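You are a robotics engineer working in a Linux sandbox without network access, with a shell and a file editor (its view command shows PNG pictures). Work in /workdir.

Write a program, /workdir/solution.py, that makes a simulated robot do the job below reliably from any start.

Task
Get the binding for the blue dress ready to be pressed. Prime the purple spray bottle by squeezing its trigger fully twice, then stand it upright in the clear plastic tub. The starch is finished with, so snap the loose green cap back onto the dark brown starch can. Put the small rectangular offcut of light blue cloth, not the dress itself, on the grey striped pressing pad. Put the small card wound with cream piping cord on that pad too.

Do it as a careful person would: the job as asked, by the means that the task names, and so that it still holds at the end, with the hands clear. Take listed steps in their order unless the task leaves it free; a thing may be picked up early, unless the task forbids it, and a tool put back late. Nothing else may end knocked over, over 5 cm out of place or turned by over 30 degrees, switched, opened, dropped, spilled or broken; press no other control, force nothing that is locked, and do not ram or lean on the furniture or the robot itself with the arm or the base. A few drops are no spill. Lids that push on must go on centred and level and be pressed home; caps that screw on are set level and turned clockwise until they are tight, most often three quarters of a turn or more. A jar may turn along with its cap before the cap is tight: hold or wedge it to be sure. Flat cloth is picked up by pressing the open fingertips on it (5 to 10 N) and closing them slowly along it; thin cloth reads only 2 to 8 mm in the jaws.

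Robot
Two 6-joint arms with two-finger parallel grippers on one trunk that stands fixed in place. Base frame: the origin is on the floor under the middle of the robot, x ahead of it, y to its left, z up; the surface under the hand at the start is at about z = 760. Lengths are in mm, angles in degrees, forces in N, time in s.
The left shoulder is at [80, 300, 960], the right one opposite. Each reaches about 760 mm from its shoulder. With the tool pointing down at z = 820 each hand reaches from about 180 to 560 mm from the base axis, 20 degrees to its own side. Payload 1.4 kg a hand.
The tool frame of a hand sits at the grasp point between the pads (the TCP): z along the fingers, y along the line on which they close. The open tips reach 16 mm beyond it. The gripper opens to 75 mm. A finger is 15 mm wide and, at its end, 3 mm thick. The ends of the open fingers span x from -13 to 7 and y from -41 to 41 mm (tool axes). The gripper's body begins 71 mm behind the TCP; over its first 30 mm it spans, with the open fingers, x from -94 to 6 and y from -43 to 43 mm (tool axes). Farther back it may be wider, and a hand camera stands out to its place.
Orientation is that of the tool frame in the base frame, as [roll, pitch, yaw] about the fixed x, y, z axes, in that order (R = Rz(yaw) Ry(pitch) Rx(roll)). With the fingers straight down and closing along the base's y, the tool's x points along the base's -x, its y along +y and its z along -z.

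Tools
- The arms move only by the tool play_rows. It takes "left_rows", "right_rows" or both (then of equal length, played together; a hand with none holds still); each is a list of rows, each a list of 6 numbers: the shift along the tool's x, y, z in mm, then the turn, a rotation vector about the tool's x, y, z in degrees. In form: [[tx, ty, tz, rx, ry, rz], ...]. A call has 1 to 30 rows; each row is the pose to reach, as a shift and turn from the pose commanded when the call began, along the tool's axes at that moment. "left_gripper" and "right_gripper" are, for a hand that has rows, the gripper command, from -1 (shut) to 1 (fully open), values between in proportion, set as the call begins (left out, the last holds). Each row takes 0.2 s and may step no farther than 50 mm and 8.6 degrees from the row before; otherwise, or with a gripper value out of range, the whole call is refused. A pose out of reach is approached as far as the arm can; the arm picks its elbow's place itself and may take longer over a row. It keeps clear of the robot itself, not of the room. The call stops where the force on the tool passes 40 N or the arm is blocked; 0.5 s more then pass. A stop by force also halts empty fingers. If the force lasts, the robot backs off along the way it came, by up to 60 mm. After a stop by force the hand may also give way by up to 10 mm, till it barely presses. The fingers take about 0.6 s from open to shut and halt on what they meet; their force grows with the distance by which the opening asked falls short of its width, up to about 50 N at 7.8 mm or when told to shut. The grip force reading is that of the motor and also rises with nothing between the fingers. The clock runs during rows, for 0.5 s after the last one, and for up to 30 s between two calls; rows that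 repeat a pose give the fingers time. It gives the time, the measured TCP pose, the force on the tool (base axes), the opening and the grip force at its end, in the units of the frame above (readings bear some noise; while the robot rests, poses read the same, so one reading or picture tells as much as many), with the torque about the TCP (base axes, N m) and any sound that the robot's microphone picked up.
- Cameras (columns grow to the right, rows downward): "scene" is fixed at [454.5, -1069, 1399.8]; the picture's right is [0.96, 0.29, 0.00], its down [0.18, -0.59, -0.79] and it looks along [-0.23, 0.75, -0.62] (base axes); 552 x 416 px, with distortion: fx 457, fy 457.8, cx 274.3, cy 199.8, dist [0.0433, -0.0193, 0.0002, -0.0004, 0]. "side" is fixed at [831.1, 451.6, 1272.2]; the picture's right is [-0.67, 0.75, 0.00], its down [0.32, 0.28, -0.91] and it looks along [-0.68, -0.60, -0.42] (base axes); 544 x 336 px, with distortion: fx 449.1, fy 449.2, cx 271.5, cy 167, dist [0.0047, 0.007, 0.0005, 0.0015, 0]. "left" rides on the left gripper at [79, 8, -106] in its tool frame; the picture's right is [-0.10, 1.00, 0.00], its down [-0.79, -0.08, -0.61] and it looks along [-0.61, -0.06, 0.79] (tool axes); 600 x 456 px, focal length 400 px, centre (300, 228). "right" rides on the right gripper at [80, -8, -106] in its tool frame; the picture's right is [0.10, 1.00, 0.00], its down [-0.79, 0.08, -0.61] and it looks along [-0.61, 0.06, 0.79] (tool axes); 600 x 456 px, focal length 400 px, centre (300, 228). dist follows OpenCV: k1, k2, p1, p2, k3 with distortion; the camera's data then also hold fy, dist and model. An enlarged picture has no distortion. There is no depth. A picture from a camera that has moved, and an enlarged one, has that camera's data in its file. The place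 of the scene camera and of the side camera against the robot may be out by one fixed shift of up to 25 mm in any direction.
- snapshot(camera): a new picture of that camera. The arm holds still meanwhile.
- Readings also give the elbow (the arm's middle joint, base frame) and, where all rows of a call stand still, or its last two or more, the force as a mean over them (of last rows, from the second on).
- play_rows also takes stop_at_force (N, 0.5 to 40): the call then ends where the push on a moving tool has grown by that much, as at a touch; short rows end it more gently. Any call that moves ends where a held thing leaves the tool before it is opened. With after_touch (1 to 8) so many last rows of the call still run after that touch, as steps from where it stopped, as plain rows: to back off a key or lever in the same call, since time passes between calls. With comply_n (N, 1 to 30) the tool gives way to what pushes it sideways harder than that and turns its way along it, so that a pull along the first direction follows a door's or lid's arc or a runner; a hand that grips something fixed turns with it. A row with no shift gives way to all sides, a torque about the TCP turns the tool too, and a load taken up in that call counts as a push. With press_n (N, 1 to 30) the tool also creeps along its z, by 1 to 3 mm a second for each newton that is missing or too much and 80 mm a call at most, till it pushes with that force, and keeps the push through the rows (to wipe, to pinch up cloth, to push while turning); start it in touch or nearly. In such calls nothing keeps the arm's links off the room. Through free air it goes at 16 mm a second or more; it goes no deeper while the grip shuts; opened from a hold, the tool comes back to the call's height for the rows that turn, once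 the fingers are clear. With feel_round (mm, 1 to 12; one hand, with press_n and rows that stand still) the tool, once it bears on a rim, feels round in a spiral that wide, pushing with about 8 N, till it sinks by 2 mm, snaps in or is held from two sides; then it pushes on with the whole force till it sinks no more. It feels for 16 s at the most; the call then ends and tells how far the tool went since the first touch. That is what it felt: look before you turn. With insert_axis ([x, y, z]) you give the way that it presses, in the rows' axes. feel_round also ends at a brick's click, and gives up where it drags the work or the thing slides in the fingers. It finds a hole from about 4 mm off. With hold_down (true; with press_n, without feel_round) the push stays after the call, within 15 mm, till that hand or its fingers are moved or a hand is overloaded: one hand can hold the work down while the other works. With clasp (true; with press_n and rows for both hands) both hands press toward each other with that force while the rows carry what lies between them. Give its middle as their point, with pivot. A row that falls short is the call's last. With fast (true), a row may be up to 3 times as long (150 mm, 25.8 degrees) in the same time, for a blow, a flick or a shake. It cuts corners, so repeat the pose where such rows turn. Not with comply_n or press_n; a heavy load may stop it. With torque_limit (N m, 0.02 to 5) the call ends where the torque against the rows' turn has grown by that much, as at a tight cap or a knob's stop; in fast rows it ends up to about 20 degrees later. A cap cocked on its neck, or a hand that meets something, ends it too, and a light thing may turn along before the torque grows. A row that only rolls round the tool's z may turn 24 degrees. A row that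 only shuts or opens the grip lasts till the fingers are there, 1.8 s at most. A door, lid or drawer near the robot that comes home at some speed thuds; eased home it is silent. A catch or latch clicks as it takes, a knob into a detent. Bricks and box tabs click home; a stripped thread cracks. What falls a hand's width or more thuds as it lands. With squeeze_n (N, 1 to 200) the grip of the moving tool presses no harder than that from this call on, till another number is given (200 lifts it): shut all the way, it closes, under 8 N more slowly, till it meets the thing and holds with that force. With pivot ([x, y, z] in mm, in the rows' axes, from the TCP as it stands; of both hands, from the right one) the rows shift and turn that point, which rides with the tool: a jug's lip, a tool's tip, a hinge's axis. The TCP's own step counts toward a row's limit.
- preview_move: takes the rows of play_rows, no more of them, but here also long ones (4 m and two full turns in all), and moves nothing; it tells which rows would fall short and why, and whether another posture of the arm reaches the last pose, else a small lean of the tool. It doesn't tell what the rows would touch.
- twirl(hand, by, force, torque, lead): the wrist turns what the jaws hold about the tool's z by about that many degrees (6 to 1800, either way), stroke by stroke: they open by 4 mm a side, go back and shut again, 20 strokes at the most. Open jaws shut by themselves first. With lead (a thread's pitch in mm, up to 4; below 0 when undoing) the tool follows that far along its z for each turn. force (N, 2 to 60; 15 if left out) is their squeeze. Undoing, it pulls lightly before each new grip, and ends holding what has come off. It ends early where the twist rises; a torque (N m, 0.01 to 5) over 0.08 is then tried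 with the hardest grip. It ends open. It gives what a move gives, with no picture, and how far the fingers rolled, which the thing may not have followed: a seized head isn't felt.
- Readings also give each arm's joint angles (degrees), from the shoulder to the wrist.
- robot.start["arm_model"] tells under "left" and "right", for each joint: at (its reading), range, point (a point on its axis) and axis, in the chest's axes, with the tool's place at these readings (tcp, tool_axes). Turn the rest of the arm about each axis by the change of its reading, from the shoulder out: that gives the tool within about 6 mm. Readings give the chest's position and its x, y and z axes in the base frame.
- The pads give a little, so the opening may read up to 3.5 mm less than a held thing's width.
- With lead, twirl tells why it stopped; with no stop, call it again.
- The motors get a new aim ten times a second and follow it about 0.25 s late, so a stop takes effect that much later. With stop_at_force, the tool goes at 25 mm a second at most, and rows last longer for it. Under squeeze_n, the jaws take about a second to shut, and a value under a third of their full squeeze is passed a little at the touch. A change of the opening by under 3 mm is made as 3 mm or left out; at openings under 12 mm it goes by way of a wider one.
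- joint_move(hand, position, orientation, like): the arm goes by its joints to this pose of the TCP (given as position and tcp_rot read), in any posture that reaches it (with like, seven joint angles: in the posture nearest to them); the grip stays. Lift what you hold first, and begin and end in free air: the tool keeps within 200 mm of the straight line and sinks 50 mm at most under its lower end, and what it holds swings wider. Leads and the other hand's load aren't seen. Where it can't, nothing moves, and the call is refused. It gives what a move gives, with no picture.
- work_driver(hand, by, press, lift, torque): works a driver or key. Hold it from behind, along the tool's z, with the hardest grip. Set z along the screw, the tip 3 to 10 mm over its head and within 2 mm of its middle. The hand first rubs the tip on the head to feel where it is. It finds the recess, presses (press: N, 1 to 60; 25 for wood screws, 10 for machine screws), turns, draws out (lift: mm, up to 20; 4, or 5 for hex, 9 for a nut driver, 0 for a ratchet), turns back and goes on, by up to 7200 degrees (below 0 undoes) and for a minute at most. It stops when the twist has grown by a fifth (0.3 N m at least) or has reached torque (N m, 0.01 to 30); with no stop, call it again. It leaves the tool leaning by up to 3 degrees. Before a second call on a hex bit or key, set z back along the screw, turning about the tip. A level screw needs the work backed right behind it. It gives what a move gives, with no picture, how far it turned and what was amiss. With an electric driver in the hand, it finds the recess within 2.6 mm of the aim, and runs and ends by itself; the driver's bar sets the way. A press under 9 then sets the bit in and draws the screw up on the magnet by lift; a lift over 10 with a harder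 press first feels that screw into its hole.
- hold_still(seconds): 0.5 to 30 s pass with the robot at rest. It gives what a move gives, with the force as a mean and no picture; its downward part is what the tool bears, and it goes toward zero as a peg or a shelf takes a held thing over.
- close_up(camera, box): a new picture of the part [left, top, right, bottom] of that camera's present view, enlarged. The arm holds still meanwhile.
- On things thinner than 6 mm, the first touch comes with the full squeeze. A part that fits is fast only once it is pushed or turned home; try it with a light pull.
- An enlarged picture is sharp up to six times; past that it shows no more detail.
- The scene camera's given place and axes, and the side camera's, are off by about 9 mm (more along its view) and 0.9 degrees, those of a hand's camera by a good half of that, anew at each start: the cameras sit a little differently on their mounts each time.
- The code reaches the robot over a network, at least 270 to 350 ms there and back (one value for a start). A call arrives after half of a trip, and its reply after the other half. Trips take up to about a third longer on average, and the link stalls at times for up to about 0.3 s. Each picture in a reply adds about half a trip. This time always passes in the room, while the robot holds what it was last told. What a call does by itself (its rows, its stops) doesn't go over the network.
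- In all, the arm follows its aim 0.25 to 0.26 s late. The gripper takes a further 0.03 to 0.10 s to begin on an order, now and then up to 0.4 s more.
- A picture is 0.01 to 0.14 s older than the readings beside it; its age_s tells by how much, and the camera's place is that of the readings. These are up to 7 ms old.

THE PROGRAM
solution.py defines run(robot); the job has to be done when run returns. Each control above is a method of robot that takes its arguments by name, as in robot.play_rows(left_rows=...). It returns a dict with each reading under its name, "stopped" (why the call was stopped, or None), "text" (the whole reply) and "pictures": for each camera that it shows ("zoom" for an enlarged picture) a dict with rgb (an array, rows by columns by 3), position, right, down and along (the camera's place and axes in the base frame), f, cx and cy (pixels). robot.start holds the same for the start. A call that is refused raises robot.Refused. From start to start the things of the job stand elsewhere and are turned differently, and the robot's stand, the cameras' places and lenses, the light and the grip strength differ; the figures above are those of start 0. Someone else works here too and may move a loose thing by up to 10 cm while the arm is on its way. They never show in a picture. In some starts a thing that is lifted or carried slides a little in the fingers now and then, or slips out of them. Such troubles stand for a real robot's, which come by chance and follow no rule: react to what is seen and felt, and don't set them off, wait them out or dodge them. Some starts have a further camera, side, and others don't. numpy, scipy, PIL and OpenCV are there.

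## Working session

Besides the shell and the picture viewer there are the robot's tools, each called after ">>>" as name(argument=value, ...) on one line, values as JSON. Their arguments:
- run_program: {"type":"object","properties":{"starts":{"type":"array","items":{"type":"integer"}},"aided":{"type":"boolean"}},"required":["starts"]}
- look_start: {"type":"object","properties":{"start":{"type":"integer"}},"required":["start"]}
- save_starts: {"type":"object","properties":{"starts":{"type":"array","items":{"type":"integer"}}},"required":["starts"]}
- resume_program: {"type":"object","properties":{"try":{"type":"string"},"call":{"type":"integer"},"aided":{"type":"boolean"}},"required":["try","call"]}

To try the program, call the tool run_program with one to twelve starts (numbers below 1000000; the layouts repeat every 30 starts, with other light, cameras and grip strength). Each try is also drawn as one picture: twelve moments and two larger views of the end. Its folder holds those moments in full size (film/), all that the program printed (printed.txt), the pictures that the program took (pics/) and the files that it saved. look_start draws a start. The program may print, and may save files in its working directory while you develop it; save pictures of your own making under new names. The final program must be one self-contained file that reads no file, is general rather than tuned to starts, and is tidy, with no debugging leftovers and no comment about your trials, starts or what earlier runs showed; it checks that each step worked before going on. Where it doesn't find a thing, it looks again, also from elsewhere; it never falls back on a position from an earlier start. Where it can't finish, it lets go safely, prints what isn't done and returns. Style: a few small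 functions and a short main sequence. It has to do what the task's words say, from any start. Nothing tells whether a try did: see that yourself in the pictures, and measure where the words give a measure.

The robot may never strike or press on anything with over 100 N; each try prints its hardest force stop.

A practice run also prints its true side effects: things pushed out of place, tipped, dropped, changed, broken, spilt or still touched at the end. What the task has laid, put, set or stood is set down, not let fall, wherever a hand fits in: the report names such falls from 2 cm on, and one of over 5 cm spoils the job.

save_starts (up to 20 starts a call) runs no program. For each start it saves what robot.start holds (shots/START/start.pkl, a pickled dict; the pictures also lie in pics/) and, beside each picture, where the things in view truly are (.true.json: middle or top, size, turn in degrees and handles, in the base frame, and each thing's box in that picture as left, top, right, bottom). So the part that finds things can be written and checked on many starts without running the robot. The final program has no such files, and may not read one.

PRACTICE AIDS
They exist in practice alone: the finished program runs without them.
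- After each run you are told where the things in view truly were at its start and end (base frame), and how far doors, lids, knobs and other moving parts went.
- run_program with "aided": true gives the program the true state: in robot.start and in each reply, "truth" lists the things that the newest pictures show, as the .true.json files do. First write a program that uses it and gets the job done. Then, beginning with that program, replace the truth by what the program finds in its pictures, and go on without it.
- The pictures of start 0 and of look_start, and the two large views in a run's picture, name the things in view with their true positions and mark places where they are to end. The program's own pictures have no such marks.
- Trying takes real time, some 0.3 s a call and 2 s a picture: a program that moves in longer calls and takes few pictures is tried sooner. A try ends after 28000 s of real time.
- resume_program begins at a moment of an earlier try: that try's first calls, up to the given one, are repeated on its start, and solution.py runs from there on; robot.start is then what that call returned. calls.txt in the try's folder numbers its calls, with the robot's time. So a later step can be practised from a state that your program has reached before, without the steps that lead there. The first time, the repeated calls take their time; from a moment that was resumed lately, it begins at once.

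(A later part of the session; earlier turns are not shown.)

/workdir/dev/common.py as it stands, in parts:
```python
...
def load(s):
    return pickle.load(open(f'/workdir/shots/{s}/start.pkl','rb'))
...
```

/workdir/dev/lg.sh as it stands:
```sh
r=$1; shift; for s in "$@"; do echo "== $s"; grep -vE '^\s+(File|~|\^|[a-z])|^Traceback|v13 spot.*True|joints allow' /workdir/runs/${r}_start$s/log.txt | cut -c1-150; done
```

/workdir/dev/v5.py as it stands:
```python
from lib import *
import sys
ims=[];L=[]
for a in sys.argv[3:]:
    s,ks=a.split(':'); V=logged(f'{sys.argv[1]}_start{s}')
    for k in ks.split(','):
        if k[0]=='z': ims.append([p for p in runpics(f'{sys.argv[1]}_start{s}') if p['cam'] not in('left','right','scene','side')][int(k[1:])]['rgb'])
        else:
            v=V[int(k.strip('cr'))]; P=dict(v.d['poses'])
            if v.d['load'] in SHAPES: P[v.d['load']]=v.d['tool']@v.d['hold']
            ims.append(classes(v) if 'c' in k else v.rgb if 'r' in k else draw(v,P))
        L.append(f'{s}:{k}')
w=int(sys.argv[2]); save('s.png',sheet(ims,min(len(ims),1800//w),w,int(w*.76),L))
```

```bash
cd /workdir/dev; python v5.py 014 600 57:14,15,16 35:18,21r; cat /workdir/runs/014_start57/printed.txt | tail -5; python - <<'E'
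import pickle,numpy as np
np.set_printoptions(precision=1,suppress=True,linewidth=190)
L=pickle.load(open('/workdir/runs/014_start35/log.pkl','rb'))
for l in L:
    r=l['r']
    if 120<r['clock']<134: print(r['clock'],l['hand'],l['tool'][:3,3],l['q'],r['right_contact_force'],l['o'],r['stopped'])
L=pickle.load(open('/workdir/runs/014_start57/log.pkl','rb'))
for l in L:
    r=l['r']
    if 85<r['clock']<134: print(r['clock'],l['hand'],l['tool'][:3,3],l['q'],r['left_contact_force'],r['left_grip_width'],l['o'],r['stopped'],r.get('heard'))
E
```

```text
Trouble: the trigger did not go all the way.
123.8 right [506.   -6.5 927.4] [ 15.4  65.9 -46.2 -18.2 -62.8  90.2] [-12.0, -1.1, 0.1] {} None
126.1 right [506.   -6.5 927.8] [ 15.5  65.9 -46.3 -18.  -62.7  90. ] [1.5, 0.2, -0.4] {'squeeze_n': 200, 'right_gripper': 0.9733333333333334} None
128.5 right [509.5   8.7 917.2] [ 17.1  70.6 -51.4 -18.9 -65.3  91. ] [-10.7, -1.7, 0.6] {} None
130.1 right [507.4  14.6 910.5] [ 17.7  70.7 -50.1 -21.1 -65.3  92.5] [-10.7, -2.0, 0.0] {'stop_at_force': 14} stopped in row 3 (right hand): the force on the tool changed by as much as was asked; the commanded pose now lies on the row's line, as far along as the tool got
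131.8 right [513.   -3.8 924.7] [ 15.3  73.5 -58.9 -10.1 -65.2  86.9] [-11.7, -1.2, 1.1] {} None
86.1 left [507.3  91.1 930.5] [ -3.8  54.  -23.1 -27.9  65.6 -87.5] [0.4, 0.0, 1.5] 74.3 {'squeeze_n': 200, 'left_gripper': 0.9733333333333334} None None
88.5 left [507.3  75.1 919. ] [ -6.   53.8 -19.9 -35.5  65.6 -92.8] [0.9, 1.6, 0.5] 74.3 {} None None
91.5 left [503.5  34.3 899.5] [ -11.    53.6  -13.9  -52.1   65.  -104.3] [1.4, 1.2, 1.0] 74.3 {'stop_at_force': 14} None None
93.2 left [503.5  34.3 898.8] [ -11.    53.7  -13.8  -52.3   65.1 -104.4] [0.9, 1.4, -0.1] 74.3 {} None None
94.2 left [502.7  33.6 898.2] [ -11.1   53.6  -13.4  -52.7   65.1 -104.7] [3.6, 2.0, -1.0] 74.3 {} None None
96.8 left [502.9  33.1 897.1] [ -11.1   53.4  -13.   -53.8   64.7 -104.8] [0.7, 0.6, -0.2] 51.5 {'squeeze_n': 30, 'left_gripper': -1.0} None click
98.2 left [502.6  32.8 897.2] [ -11.2   53.3  -12.9  -53.7   64.7 -105.1] [1.6, -0.1, -0.7] 74.5 {'squeeze_n': 20, 'left_gripper': 0.9733333333333334} None None
100.0 left [502.6  32.7 897.1] [ -11.2   53.4  -13.   -53.4   64.7 -104.9] [1.3, 0.9, -0.3] 74.5 {'squeeze_n': 200, 'left_gripper': 1.0} None None
102.5 left [506.3  90.2 924. ] [ -3.9  53.8 -21.4 -30.2  65.3 -88.3] [-7.0, -1.8, -0.2] 74.5 {} None None
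```

View /workdir/view/s.png

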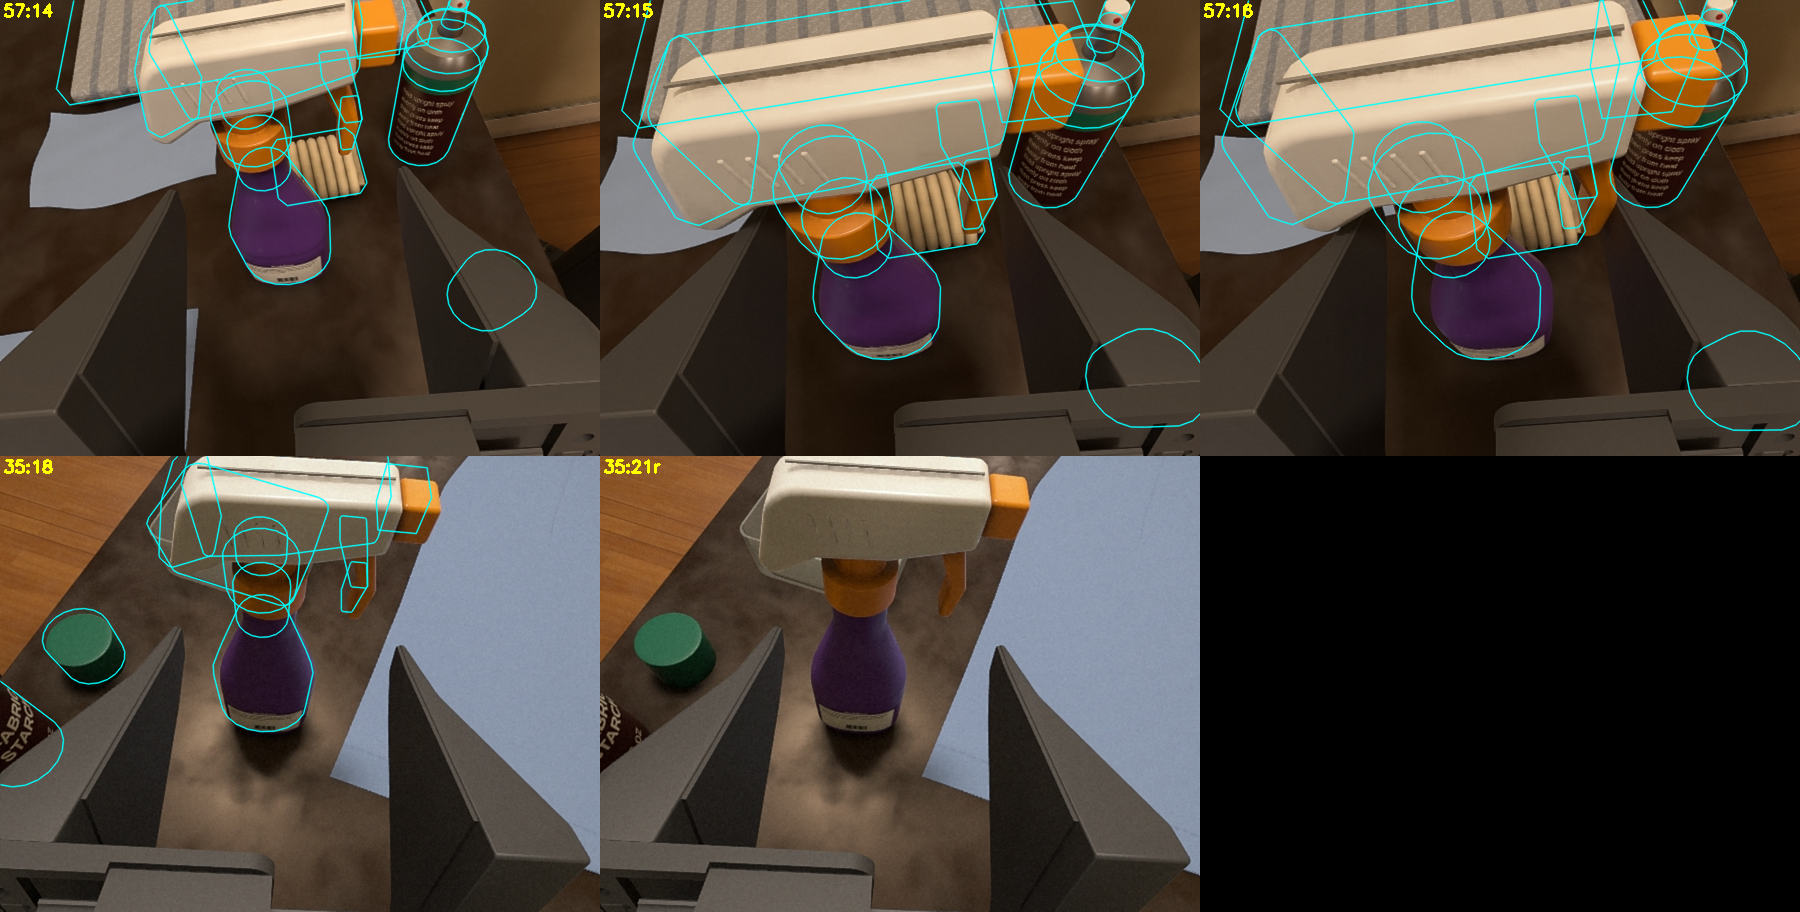

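```bash
cd /workdir/dev; bash lg.sh 014 2 48 | awk '/==/{p=0;print} /plan cap/{p=1} p' | head -120
```

```text
== 2
170 plan cap left tilt 40 [ -27.   24.   43. -103.   21.   25.] [392.4   0.7 865.3] y0 l0.0
181 v20 glance left cap True [387.2  85.6 755. ] y0 l0.4 (70, 70)
186 v21 glance left cap True [387.2  85.2 751. ] y0 l5.1 (64, 93)
191   grip 40.2 21.4
198 v22 hold cap 39.4 [11.7  0.9 20.1] [418.3 -40.3 905.8] y0 l5.9 (24, 50)
198 v23 glance left can True [398.2 -10.9 755.4] y0 l4.5 (16, 43)
202 v24 hold cap 39.4 [11.9  1.3 19.9] [421.4 -50.  907.2] y-0 l0.2 (22, 49)
202 v24 glance left can True [394.2   0.5 756.6] y-0 l0.1 (21, 21)
205 v25 hold cap 39.4 [11.8  0.8 19.8] [406.9 -22.8 905.1] y-0 l0.3 (23, 51)
205 v25 glance left can True [393.7  -1.7 757.1] y-0 l1.3 (47, 86)
208 v26 hold cap 39.4 [11.9  1.  19.8] [393.2  -0.4 903.3] y-0 l0.3 (21, 49)
208 v26 glance left can True [391.8   6.2 758.6] y0 l3.2 (49, 146)
211 v27 hold cap 43.1 [11.9 -0.7 19.9] [391.8   0.5 875.6] y0 l0.3 (27, 50)
211 v27 glance left can True [393.6   1.2 757.1] y0 l0.8 (72, 181)
218   press 8 [-4.4  4.  -7. ] [-0.5  0.8  7.1] 43.1
224 v28 hold cap 43.1 [11.8 -0.5 20. ] [419.2 -41.5 906.7] y0 l0.1 (30, 53)
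224 v28 glance left can True [395.4  -3.3 755.1] y0 l0.6 (21, 32)
227 v29 hold cap 43.1 [11.9 -0.8 19.8] [407.4 -25.3 903.4] y0 l0.2 (32, 54)
227 v29 glance left can True [395.7  -2.7 757.2] y0 l1.5 (41, 97)
230 v30 hold cap 43.1 [11.9 -0.7 19.9] [394.    0.7 902.8] y0 l0.5 (31, 53)
230 v30 glance left can True [392.1   4.7 758.8] y0 l2.7 (57, 164)
232 v31 hold cap 43.1 [11.9 -0.8 19.8] [394.3   0.7 878. ] y0 l0.1 (32, 54)
232 v31 glance left can True [393.1   0.7 757.5] y0 l0.6 (71, 193)
245   press 8 [-4.6  3.4 -7.1] [-0.1 -0.3  4.7] 43.1
252 v32 hold cap 43.1 [11.9 -0.7 20. ] [418.1 -41.8 904.7] y-0 l0.9 (30, 53)
252 v32 glance left can True [398.5  -4.4 756.2] y0 l1.5 (24, 39)
254 v33 hold cap 43.1 [11.9 -0.7 19.9] [408.5 -26.3 905.8] y-0 l0.4 (31, 54)
254 v33 glance left can True [395.3  -3.2 755.9] y0 l1.3 (47, 89)
257 v34 hold cap 43.1 [11.9 -0.8 19.8] [393.9  -1.4 903.2] y-0 l0.3 (32, 54)
257 v34 glance left can True [391.9   5.8 758. ] y0 l3.5 (67, 158)
260 v35 hold cap 43.1 [11.9 -0.8 19.8] [394.   -1.  877.3] y-0 l0.2 (31, 54)
260 v35 glance left can True [393.2   1.2 757.1] y0 l1.0 (68, 181)
268   press 8 [-4.1  3.  -7.2] [-3.3  1.8  5.8] 43.1
272 tion occurred:

NameError: name 'contextlib' is not defined. Did you forget to import 'contextlib'?

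272 end; cpu 12
== 48
238 plan cap left tilt 40 [ -28.   24.   42. -103.   17.   23.] [367.8  -4.2 865.4] y-0 l0.0
248 v34 glance left cap True [385.8  84.8 756.9] y0 l0.3 (79, 80)
253 v35 glance left cap True [385.1  84.  753.9] y0 l4.5 (92, 110)
258   grip 40.3 22.7
263 v36 hold cap 40.2 [11.1  1.6 20.5] [395.9 -48.4 905.8] y0 l4.8 (41, 58)
263 v37 glance left can True [367.9  -4.8 758.8] y-0 l0.0 (12, 12)
266 v38 hold cap 40.2 [11.2  1.9 20.2] [390.9 -48.3 909.1] y0 l0.3 (41, 59)
266 v38 glance left can True [368.4  -4.3 758.2] y-0 l0.1 (13, 13)
269 v39 hold cap 40.2 [11.2  1.9 20.2] [380.1 -26.6 908.3] y-0 l0.1 (40, 59)
269 v39 glance left can True [369.6  -9.  756.8] y0 l1.3 (26, 54)
271 v40 hold cap 40.2 [11.2  1.7 20.2] [369.1  -7.3 904.2] y-0 l0.1 (40, 58)
271 v40 glance left can True [367.    5.2 764.2] y-0 l1.9 (34, 112)
274 v41 hold cap 43.5 [11.2  0.  20.2] [364.3   1.  884. ] y-0 l0.3 (50, 62)
274 v41 glance left can False [370.7  -5.  757.9] y-0 l1.0 (31, 127)
282   press 8 [-5.6  5.3 -8. ] [-1.1  0.6  6.2] 43.5
288 v42 hold cap 43.5 [11.   0.2 20.6] [390.8 -40.5 913.1] y0 l0.5 (47, 60)
288 v42 glance left can False [366.5   3.  759.4] y0 l0.0 (0, 0)
291 v43 hold cap 43.5 [11.3 -0.1 20.1] [377.5 -20.9 913.8] y0 l0.5 (48, 62)
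291 v43 glance left can False [367.    2.2 751.1] y0 l0.0 (5, 19)
293 v44 hold cap 43.5 [11.2  0.  20.2] [365.1   1.5 910.8] y0 l0.4 (51, 62)
293 v44 glance left can True [362.8   7.7 767.6] y0 l0.9 (33, 109)
296 v45 hold cap 43.5 [11.1  0.1 20.3] [363.5   7.  887.5] y-0 l0.2 (47, 62)
296 v45 glance left can False [367.3   4.  748. ] y0 l0.2 (31, 115)
307   press 8 [-6.3  5.1 -9.7] [ 0.  -0.1  5.2] 43.5
314 v46 hold cap 43.5 [11.1  0.1 20.3] [389.6 -34.5 916.2] y-0 l0.6 (53, 62)
314 v46 glance left can False [363.9   7.5 759.4] y0 l0.0 (0, 0)
316 v47 hold cap 43.5 [11.3 -0.  20.2] [376.5 -14.  917.4] y0 l0.3 (51, 62)
316 v47 glance left can True [360.1  14.6 760.2] y0 l0.1 (8, 21)
319 v48 hold cap 43.5 [11.3 -0.1 20.1] [358.9  14.5 906.8] y0 l0.0 (48, 62)
319 v48 glance left can False [364.9  19.6 764.9] y-0 l1.1 (15, 88)
322 v49 hold cap 43.5 [11.1  0.2 20.4] [363.2  11.2 886.3] y0 l1.2 (48, 62)
322 v49 glance left can False [366.5   4.4 748.2] y0 l1.5 (30, 127)
328    heard: click
333    heard: click
333   press 8 [ 3.9 -5.4 10.7] [-2.4  2.9  9.6] 43.4
337 tion occurred:

NameError: name 'contextlib' is not defined. Did you forget to import 'contextlib'?

337 end; cpu 26
```

```bash
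cd /workdir/dev; bash lg.sh 014 0 15 38 41 | awk '/==/{p=0;print} /plan cap/{p=1} /## cap_can/{p=0} p' | grep -E '==|plan|press|heard|glance.*can|spot'; python v5.py 014 450 2:20,21,24,25,26,27 48:38,39,40,41,49
```

```text
== 0
115 plan cap right tilt 10 [ 16.  24.  36. -59.  -8.  55.] [ 211.3 -216.3  865.7] y40 l0.0
140 v19 glance right can True [ 208.8 -215.4  755.4] y-0 l0.1 (49, 136)
142 v20 glance right can True [ 209.1 -215.9  755.4] y0 l0.1 (50, 144)
145 v21 glance right can True [ 209.2 -216.5  756.1] y-0 l0.2 (64, 181)
147 v22 glance right can False [ 209.8 -216.5  758.1] y0 l0.0 (11, 56)
150 v23 glance right can False [ 209.7 -216.5  757.7] y0 l0.0 (12, 81)
156   press 8 [ 2.1 -0.5  3.1] [ 0.4 -0.8 11. ] 44.0
158    heard: snap
158   press 13 [ 0.4 -1.2  1.7] [ 1.8 -0.9 14.5] 44.0
178 v25 spot cap 2 True [ 210.3 -215.9  865.6] y40 l0.0
178 v25 spot can 2 True [ 211.6 -215.4  759. ] y0 l0.0
== 15
121 plan cap left tilt 25 [-25.  22.  37. -73.  19.  54.] [391.8  35.  865.1] y20 l0.0
144 v19 glance left can True [391.2  40.  758.9] y0 l0.0 (7, 7)
147 v20 glance left can True [390.7  35.8 757.1] y-0 l0.5 (23, 28)
150 v21 glance left can True [390.4  34.4 754.6] y-0 l0.5 (72, 116)
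152 v22 glance left can True [389.2  38.  756.7] y0 l1.2 (81, 166)
155 v23 glance left can True [387.7  39.5 755.8] y0 l2.4 (110, 240)
162   press 8 [-0.8  0.3  2. ] [ 0.9 -1.   7.7] 44.1
163    heard: snap
163   press 13 [-1.3  1.1  0.4] [-2.7  0.6 12.2] 44.1
182 v25 spot cap 2 True [391.1  35.2 863.3] y20 l0.0
182 v25 spot can 2 True [397.5  35.3 760. ] y0 l0.0
== 38
238 plan cap right tilt 15 [ 61.  44.  -2. -62.  -6. -21.] [437.6  15.2 866.2] y-40 l0.1
268 v39 glance right can True [434.5  13.5 758.7] y-0 l1.4 (74, 140)
271 v40 glance right can True [435.3  13.8 760.4] y-0 l1.1 (74, 130)
273 v41 glance right can True [435.1  13.5 759.7] y-0 l1.2 (146, 259)
275 v42 glance right can True [435.1  13.6 759.7] y-0 l1.1 (220, 390)
278 v43 glance right can True [434.8  13.2 760.7] y-0 l1.0 (261, 443)
290   press 8 [ 0.2  0.4 -3.4] [ 6.1  4.8 10. ] 44.0
292    heard: snap
292   press 13 [-0.3  0.6 -5.9] [ 0.4  0.3 10.5] 44.0
314 v45 spot cap 2 True [437.   12.2 865.3] y-40 l0.0
314 v45 spot can 2 True [440.4  12.7 760.8] y-0 l0.1
== 41
247 plan cap left tilt 15 [-27.  31.  21. -65.  -8. -25.] [358.2  -5.7 865.5] y-40 l0.0
270 v37 glance left can True [359.2  -4.1 757. ] y0 l0.6 (36, 65)
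272 v38 glance left can True [359.   -4.3 756.7] y0 l0.6 (37, 67)
275 v39 glance left can True [359.4  -5.  756.3] y0 l0.4 (97, 191)
278 v40 glance left can True [357.2  -4.8 755.3] y0 l1.5 (97, 200)
280 v41 glance left can True [357.9  -3.6 756.7] y0 l1.2 (148, 304)
292   press 8 [-0.6  0.4  2.4] [ 1.8 -2.1  9.8] 44.1
293    heard: snap
293   press 13 [-1.2  1.   0.9] [ 0.6 -1.1 12.5] 44.1
311 v43 spot cap 2 True [356.1  -5.  864.6] y-40 l0.0
311 v43 spot can 2 True [357.9   1.9 759.7] y0 l0.0
```

View /workdir/view/s.png

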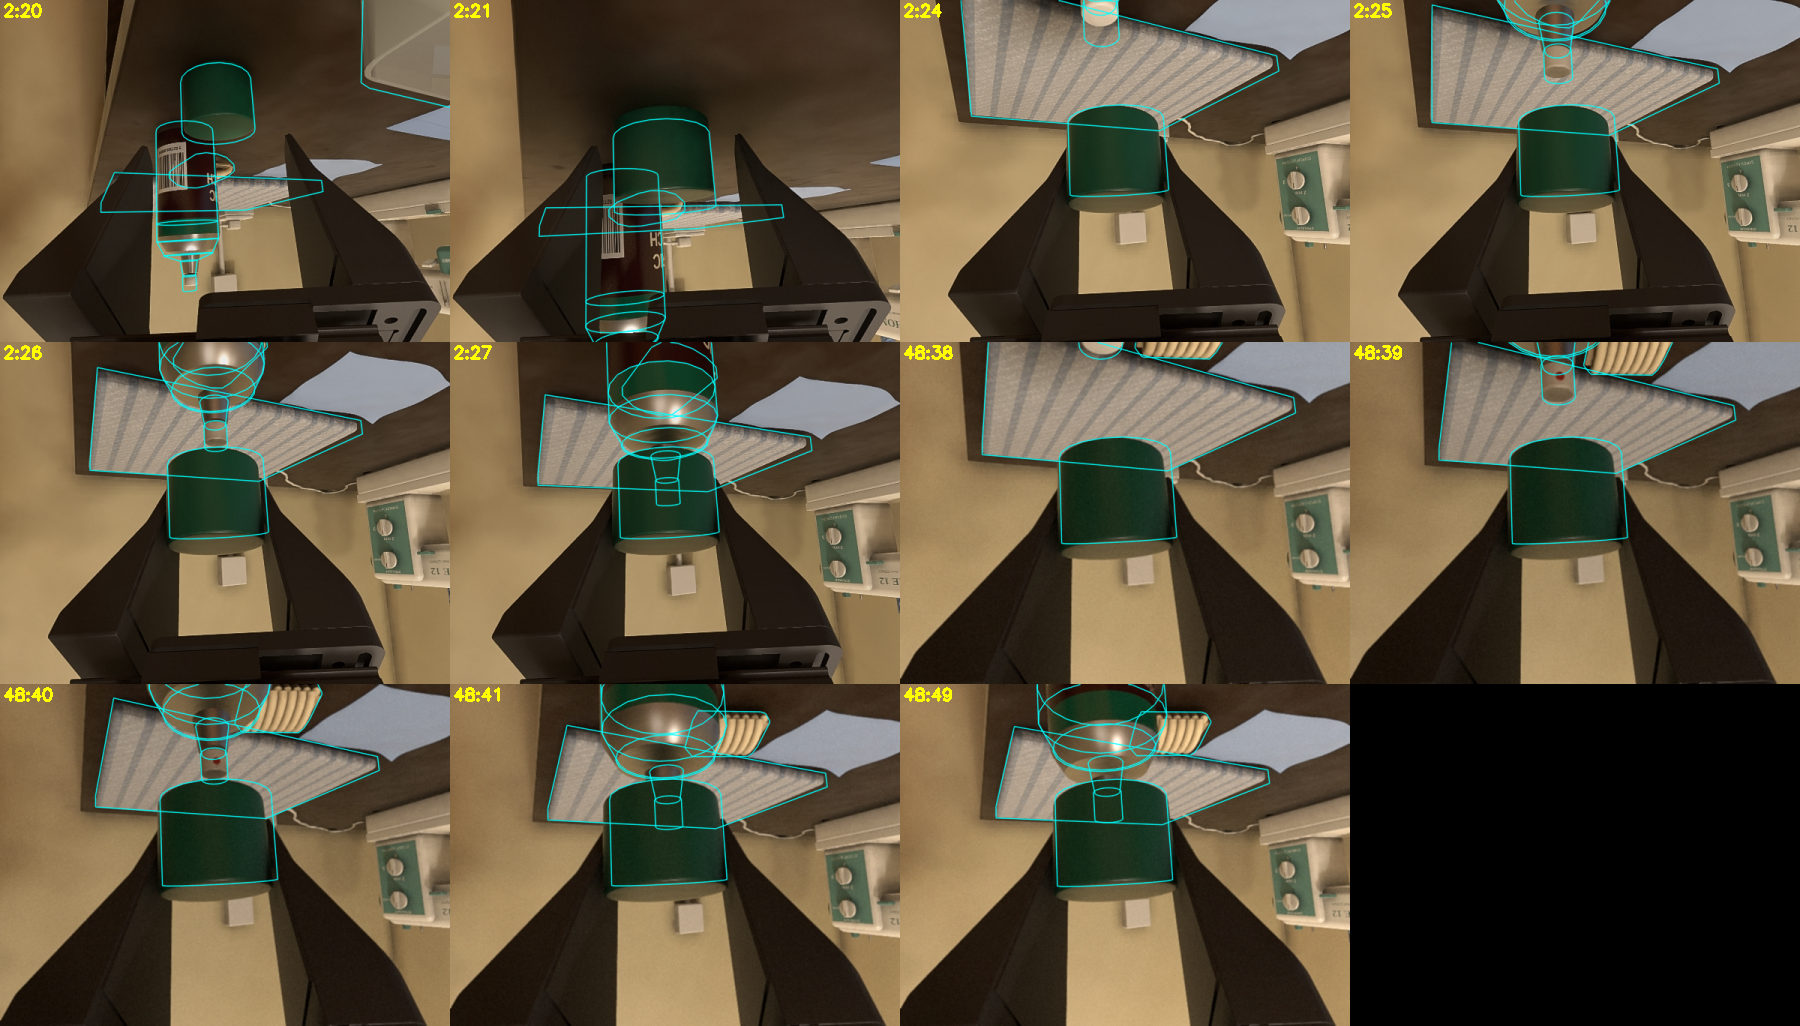

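```bash
cd /workdir/dev; ls /workdir/runs/014_start2 /workdir/runs/014_start2/film | head -40; cat common.py | head -40; cat fake.py
```

```text
/workdir/runs/014_start2:
calls.txt
film
film.png
log.pkl
log.txt
pics
printed.txt
solution.py
views.pkl

/workdir/runs/014_start2/film:
00_0s.png
01_25s.png
02_43s.png
03_61s.png
04_78s.png
05_96s.png
06_118s.png
07_144s.png
08_171s.png
09_202s.png
10_236s.png
11_272s.png
import json,pickle,glob,numpy as np,cv2
def load(s):
    return pickle.load(open(f'/workdir/shots/{s}/start.pkl','rb'))
def truth(s):
    T={}
    for f in glob.glob(f'/workdir/shots/{s}/pics/*.true.json'):
        for t in json.load(open(f))['things']:
            n=t['name']+('_top' if 'top' in t else '')
            T[n]=t
    return T
def sheet(ims,cols,w,h,labels=None):
    rows=(len(ims)+cols-1)//cols
    S=np.zeros((rows*h,cols*w,3),np.uint8)
    for i,im in enumerate(ims):
        k=min(w/im.shape[1],h/im.shape[0])
        r=cv2.resize(im,None,fx=k,fy=k,interpolation=cv2.INTER_AREA if k<1 else cv2.INTER_CUBIC)[:h,:w].copy()
        if labels: cv2.putText(r,str(labels[i]),(3,16),0,0.55,(255,255,0),2)
        S[i//cols*h:i//cols*h+r.shape[0],i%cols*w:i%cols*w+r.shape[1]]=r
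    return S
def save(n,im): cv2.imwrite(f'/workdir/view/{n}',im[...,::-1])
def proj(p,X):
    d=np.asarray(X,float)-p['position']; z=d@p['along']
    x=d@p['right']/z; y=d@p['down']/z
    if 'dist' in p:
        k1,k2,p1,p2,k3=p['dist'][:5]; r2=x*x+y*y; g=1+k1*r2+k2*r2*r2+k3*r2**3
        x,y=x*g+2*p1*x*y+p2*(r2+2*x*x),y*g+p1*(r2+2*y*y)+2*p2*x*y
    return np.stack([p['cx']+p['f']*x,p['cy']+p.get('fy',p['f'])*y],-1)
def circ(c,r,z): a=np.linspace(0,2*np.pi,40); return np.c_[c[0]+r*np.cos(a),c[1]+r*np.sin(a),z+0*a]
def rect(t,z):
    a=np.radians(t['yaw']); R=np.array([[np.cos(a),-np.sin(a)],[np.sin(a),np.cos(a)]])
    q=np.array([[-1,-1],[1,-1],[1,1],[-1,1]])*np.array(t['size'][:2])/2
    return np.c_[q@R.T+t['centre'][:2],np.full(4,z)]
def overlay(p,T):
    im=p['rgb'].copy()
    for L in [circ(T['starch can cap']['centre'],22.5,794),circ(T['starch can']['centre'],26,760),circ(T['starch can']['centre'],5,896),rect(T['notions tub'],810),rect(T['pressing pad'],781),rect(T['small spray bottle'],962),rect(T['card of piping cord'],775),np.array(T['blue offcut']['corners'])]:
        if ((L-p['position'])@p['along']).min()>10:
            cv2.polylines(im,[np.int32(proj(p,L)*16)],True,(0,255,255),1,cv2.LINE_AA,4)
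    return im
def runpics(run):
    out=[]
import glob,time,sys,traceback
exec(open('/workdir/dev/lib.py').read())
np.set_printoptions(precision=0)
class Fake:
    Refused=KeyError
    def __init__(s,n): s.start=load(n); s.r=dict(s.start); s.r['stopped']=None; s.n=0
    def pose(s,h):
        p=shift(*s.r[h+'_position']); p[:3,:3]=Rotation.from_euler('xyz',s.r[h+'_tcp_rot'],degrees=True).as_matrix(); return p
    def joint_move(s,hand,position,orientation,like): s.r=dict(s.r); s.r['clock']+=1; s.r[hand+'_position']=position; s.r[hand+'_tcp_rot']=orientation; return s.r
    def play_rows(s,**k):
        h='left' if 'left_rows' in k else 'right'; s.n+=len(k[h+'_rows']); p=s.pose(h)@from_row(k[h+'_rows'][-1])
        if h+'_gripper' in k: s.r[h+'_grip_width']=max((k[h+'_gripper']+1)*37.5,W[0] if k.get('squeeze_n')!=10 else 0)
        return s.joint_move(h,place(p),Rotation.from_matrix(p[:3,:3]).as_euler('xyz',degrees=True),0)
W=[0]; OUT=[]
def glance(room,arm,name,view=None): return room.poses[name]
def View(room,arm): return namedtuple('V','pose hide')(arm.tool@arm.mount,lambda *a:0)
def spot(room,name,views,near=None):
    if name=='offcut': c=room.offcut.mean(0); room.offcut=room.offcut-c+min(pad_spots(room,135),key=lambda p:length(p-c))
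    return True
Arm.listen=lambda s:'click snap'
def check_hold(room,arm,look=True): room.poses[arm.load]=arm.tool@arm.hold
_rf=reach_for
def reach_for(room,name,planner):
    p=_rf(room,name,planner); W[0]=p[1].width; a=p[0]; OUT.append(f"{name[:3]}{a.name[0].upper()}{180-lean(a.tool):.0f}/g{room.clearance(a,a.joints,None,(name,'table')):.0f}/f{freedom(a.joints):.0f}"); return p
_cr=carrying_route
def carrying_route(room,arm,*a):
    p=_cr(room,arm,*a)
    if p and a[-1]>100: OUT.append(f"h{max((arm.frames(q)[-1]@arm.hold)[2,3] for q in p)-760:.0f}")
    return p
STIFFNESS=STIFFNESS*1e4
def say(*a): pass
def zoom(*a): pass
def pp(*a): pass
def offcut_in_place(room,arm): W[0]=4; OUT.append(f"clo{arm.name[0].upper()}{180-lean(arm.tool):.0f}/f{freedom(arm.joints):.0f}"); return True
def setup(n):
    room=Room(Fake(n)); T=truth(n); room.poses=true_poses(T); room.floor=TABLE; room.desk=desk_frame(room.poses['pad']); c=np.array(T['blue offcut']['corners'],float)
    room.offcut=MAP[np.array([[cv2.pointPolygonTest(np.float32(c[:,:2]),tuple(p[:2]),False)>0 for p in r] for r in MAP])]; return room
if __name__=='__main__':
  for n in eval(sys.argv[1]):
    room=setup(n); OUT.clear(); t=time.time()
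    for step in sys.argv[2:]:
        try: globals()[step](room)
        except Trouble as e:
            OUT.append('!!'+str(e))
            for a in room.arms: a.load=None
    print(n,*OUT,f'{time.time()-t:.0f}s',flush=True)
```

```bash
cd /workdir/dev; bash lg.sh 014 15 41 | awk '/==/{p=0;print} /## cap_can/{p=1} p' | cut -c1-150; python v5.py 014 450 15:30,30c,33,40 41:47,50,50c,53
```

```text
== 15
182 ## cap_can True
182 pinch right [567.8 -68.  777. ] y180 l155.0 [ 505.2 -294.   797.6] y180 l155.0 [ 25.3  64.4 -38.9 -47.    9.3  23.9]
196 offcut in place 859 0.8904538341158059
201   press 8  [3.2 1.8 6.3] 40.1
204   grip 2.1 5.5
206   grip 1.7 35.7
234 v28 spot offcut 2 True [ 537.  -271.3  781. ] 11776
234 v28 spot pad 2 True [ 486.6 -260.9  752.1] y0 l0.2
234 ## lay_offcut True
234 plan card right tilt 20 [ 29.  57. -27. -45. -15. -39.] [ 486.5 -185.9  773.1] y70 l0.0
243 v29 glance right card True [503.9 -27.7 747.7] y70 l1.2 (76, 91)
248 v30 glance right card False [507.6 -13.8 737.6] y72 l1.8 (32, 105)
264 v32 spot card 2 True [500.5 -35.8 757.6] y71 l0.0
264 plan card right tilt 30 [ 27.  51. -12. -60. -22. -39.] [ 486.5 -185.9  773.1] y71 l0.0
272 v33 glance right card False [505.7 -21.8 748.8] y70 l3.7 (50, 82)
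285 v35 spot card 2 True [500.3 -35.2 756.5] y70 l0.0
285 plan card right tilt 30 [ 27.  51. -12. -61. -22. -39.] [ 486.5 -185.9  773.1] y70 l0.0
292 v36 glance right card False [505.7 -22.2 747.9] y70 l3.9 (58, 83)
305 v38 spot card 2 True [501.1 -35.  755.3] y70 l0.0
305 plan card right tilt 30 [ 27.  51. -12. -61. -21. -39.] [ 486.5 -185.9  773.1] y70 l0.0
311 v39 glance right card True [505.3 -22.7 748.3] y70 l3.8 (56, 84)
317 v40 glance right card False [510.8  -8.3 736.2] y86 l1.9 (33, 102)
332 v42 spot card 2 True [500.7 -36.1 754.6] y70 l0.0
332 TROUBLE in reach_for the hand did not get round the card
332 tion occurred:

NameError: name 'contextlib' is not defined. Did you forget to import 'contextlib'?

332 end; cpu 15
== 41
311 ## cap_can True
311 pinch right [625.1 -73.2 776.7] y-158 l145.0 [ 567.4 -284.   796.4] y-158 l145.0 [ 21.7  66.1 -38.9 -63.1  -1.    3.6]
319 offcut in place 903 0.8875
324   press 8  [7.5 2.2 7.4] 39.9
328   grip 1.9 10.2
329   grip 1.9 35.4
356 v46 spot offcut 2 True [ 587.4 -253.9  781. ] 7952
356 v46 spot pad 2 True [ 532.  -262.7  754.6] y-1 l0.3
356 ## lay_offcut True
356 plan card right tilt 30 [ 22.  59. -30. -40. -29. -65.] [ 459.3 -224.1  776.1] y93 l0.0
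362 v47 glance right card False [526.5 -37.5 760.7] y82 l0.0 (4, 82)
374 v49 spot card 2 True [574.5 -49.4 757.8] y85 l0.0
374 plan card right tilt 40 [ 19.  68. -43. -44. -37. -56.] [ 459.3 -224.1  776.1] y85 l0.0
382 v50 glance right card False [578.9 -26.5 748.1] y85 l4.9 (37, 75)
394 v52 spot card 2 True [574.5 -48.9 756.3] y85 l0.0
394 plan card right tilt 40 [ 19.  68. -44. -44. -37. -56.] [ 459.3 -224.1  776.1] y85 l0.0
401 v53 glance right card False [578.2 -27.1 748.2] y86 l4.3 (36, 75)
414 v55 spot card 2 True [575.5 -49.  755.2] y85 l0.0
414 plan card right tilt 40 [ 19.  69. -44. -44. -37. -56.] [ 459.3 -224.1  776.1] y85 l0.0
421 v56 glance right card False [579.2 -25.4 747.9] y84 l4.9 (32, 74)
434 v58 spot card 2 True [575.7 -49.6 753.8] y85 l0.0
434 TROUBLE in reach_for the hand did not get round the card
434 tion occurred:

NameError: name 'contextlib' is not defined. Did you forget to import 'contextlib'?

434 end; cpu 30
```

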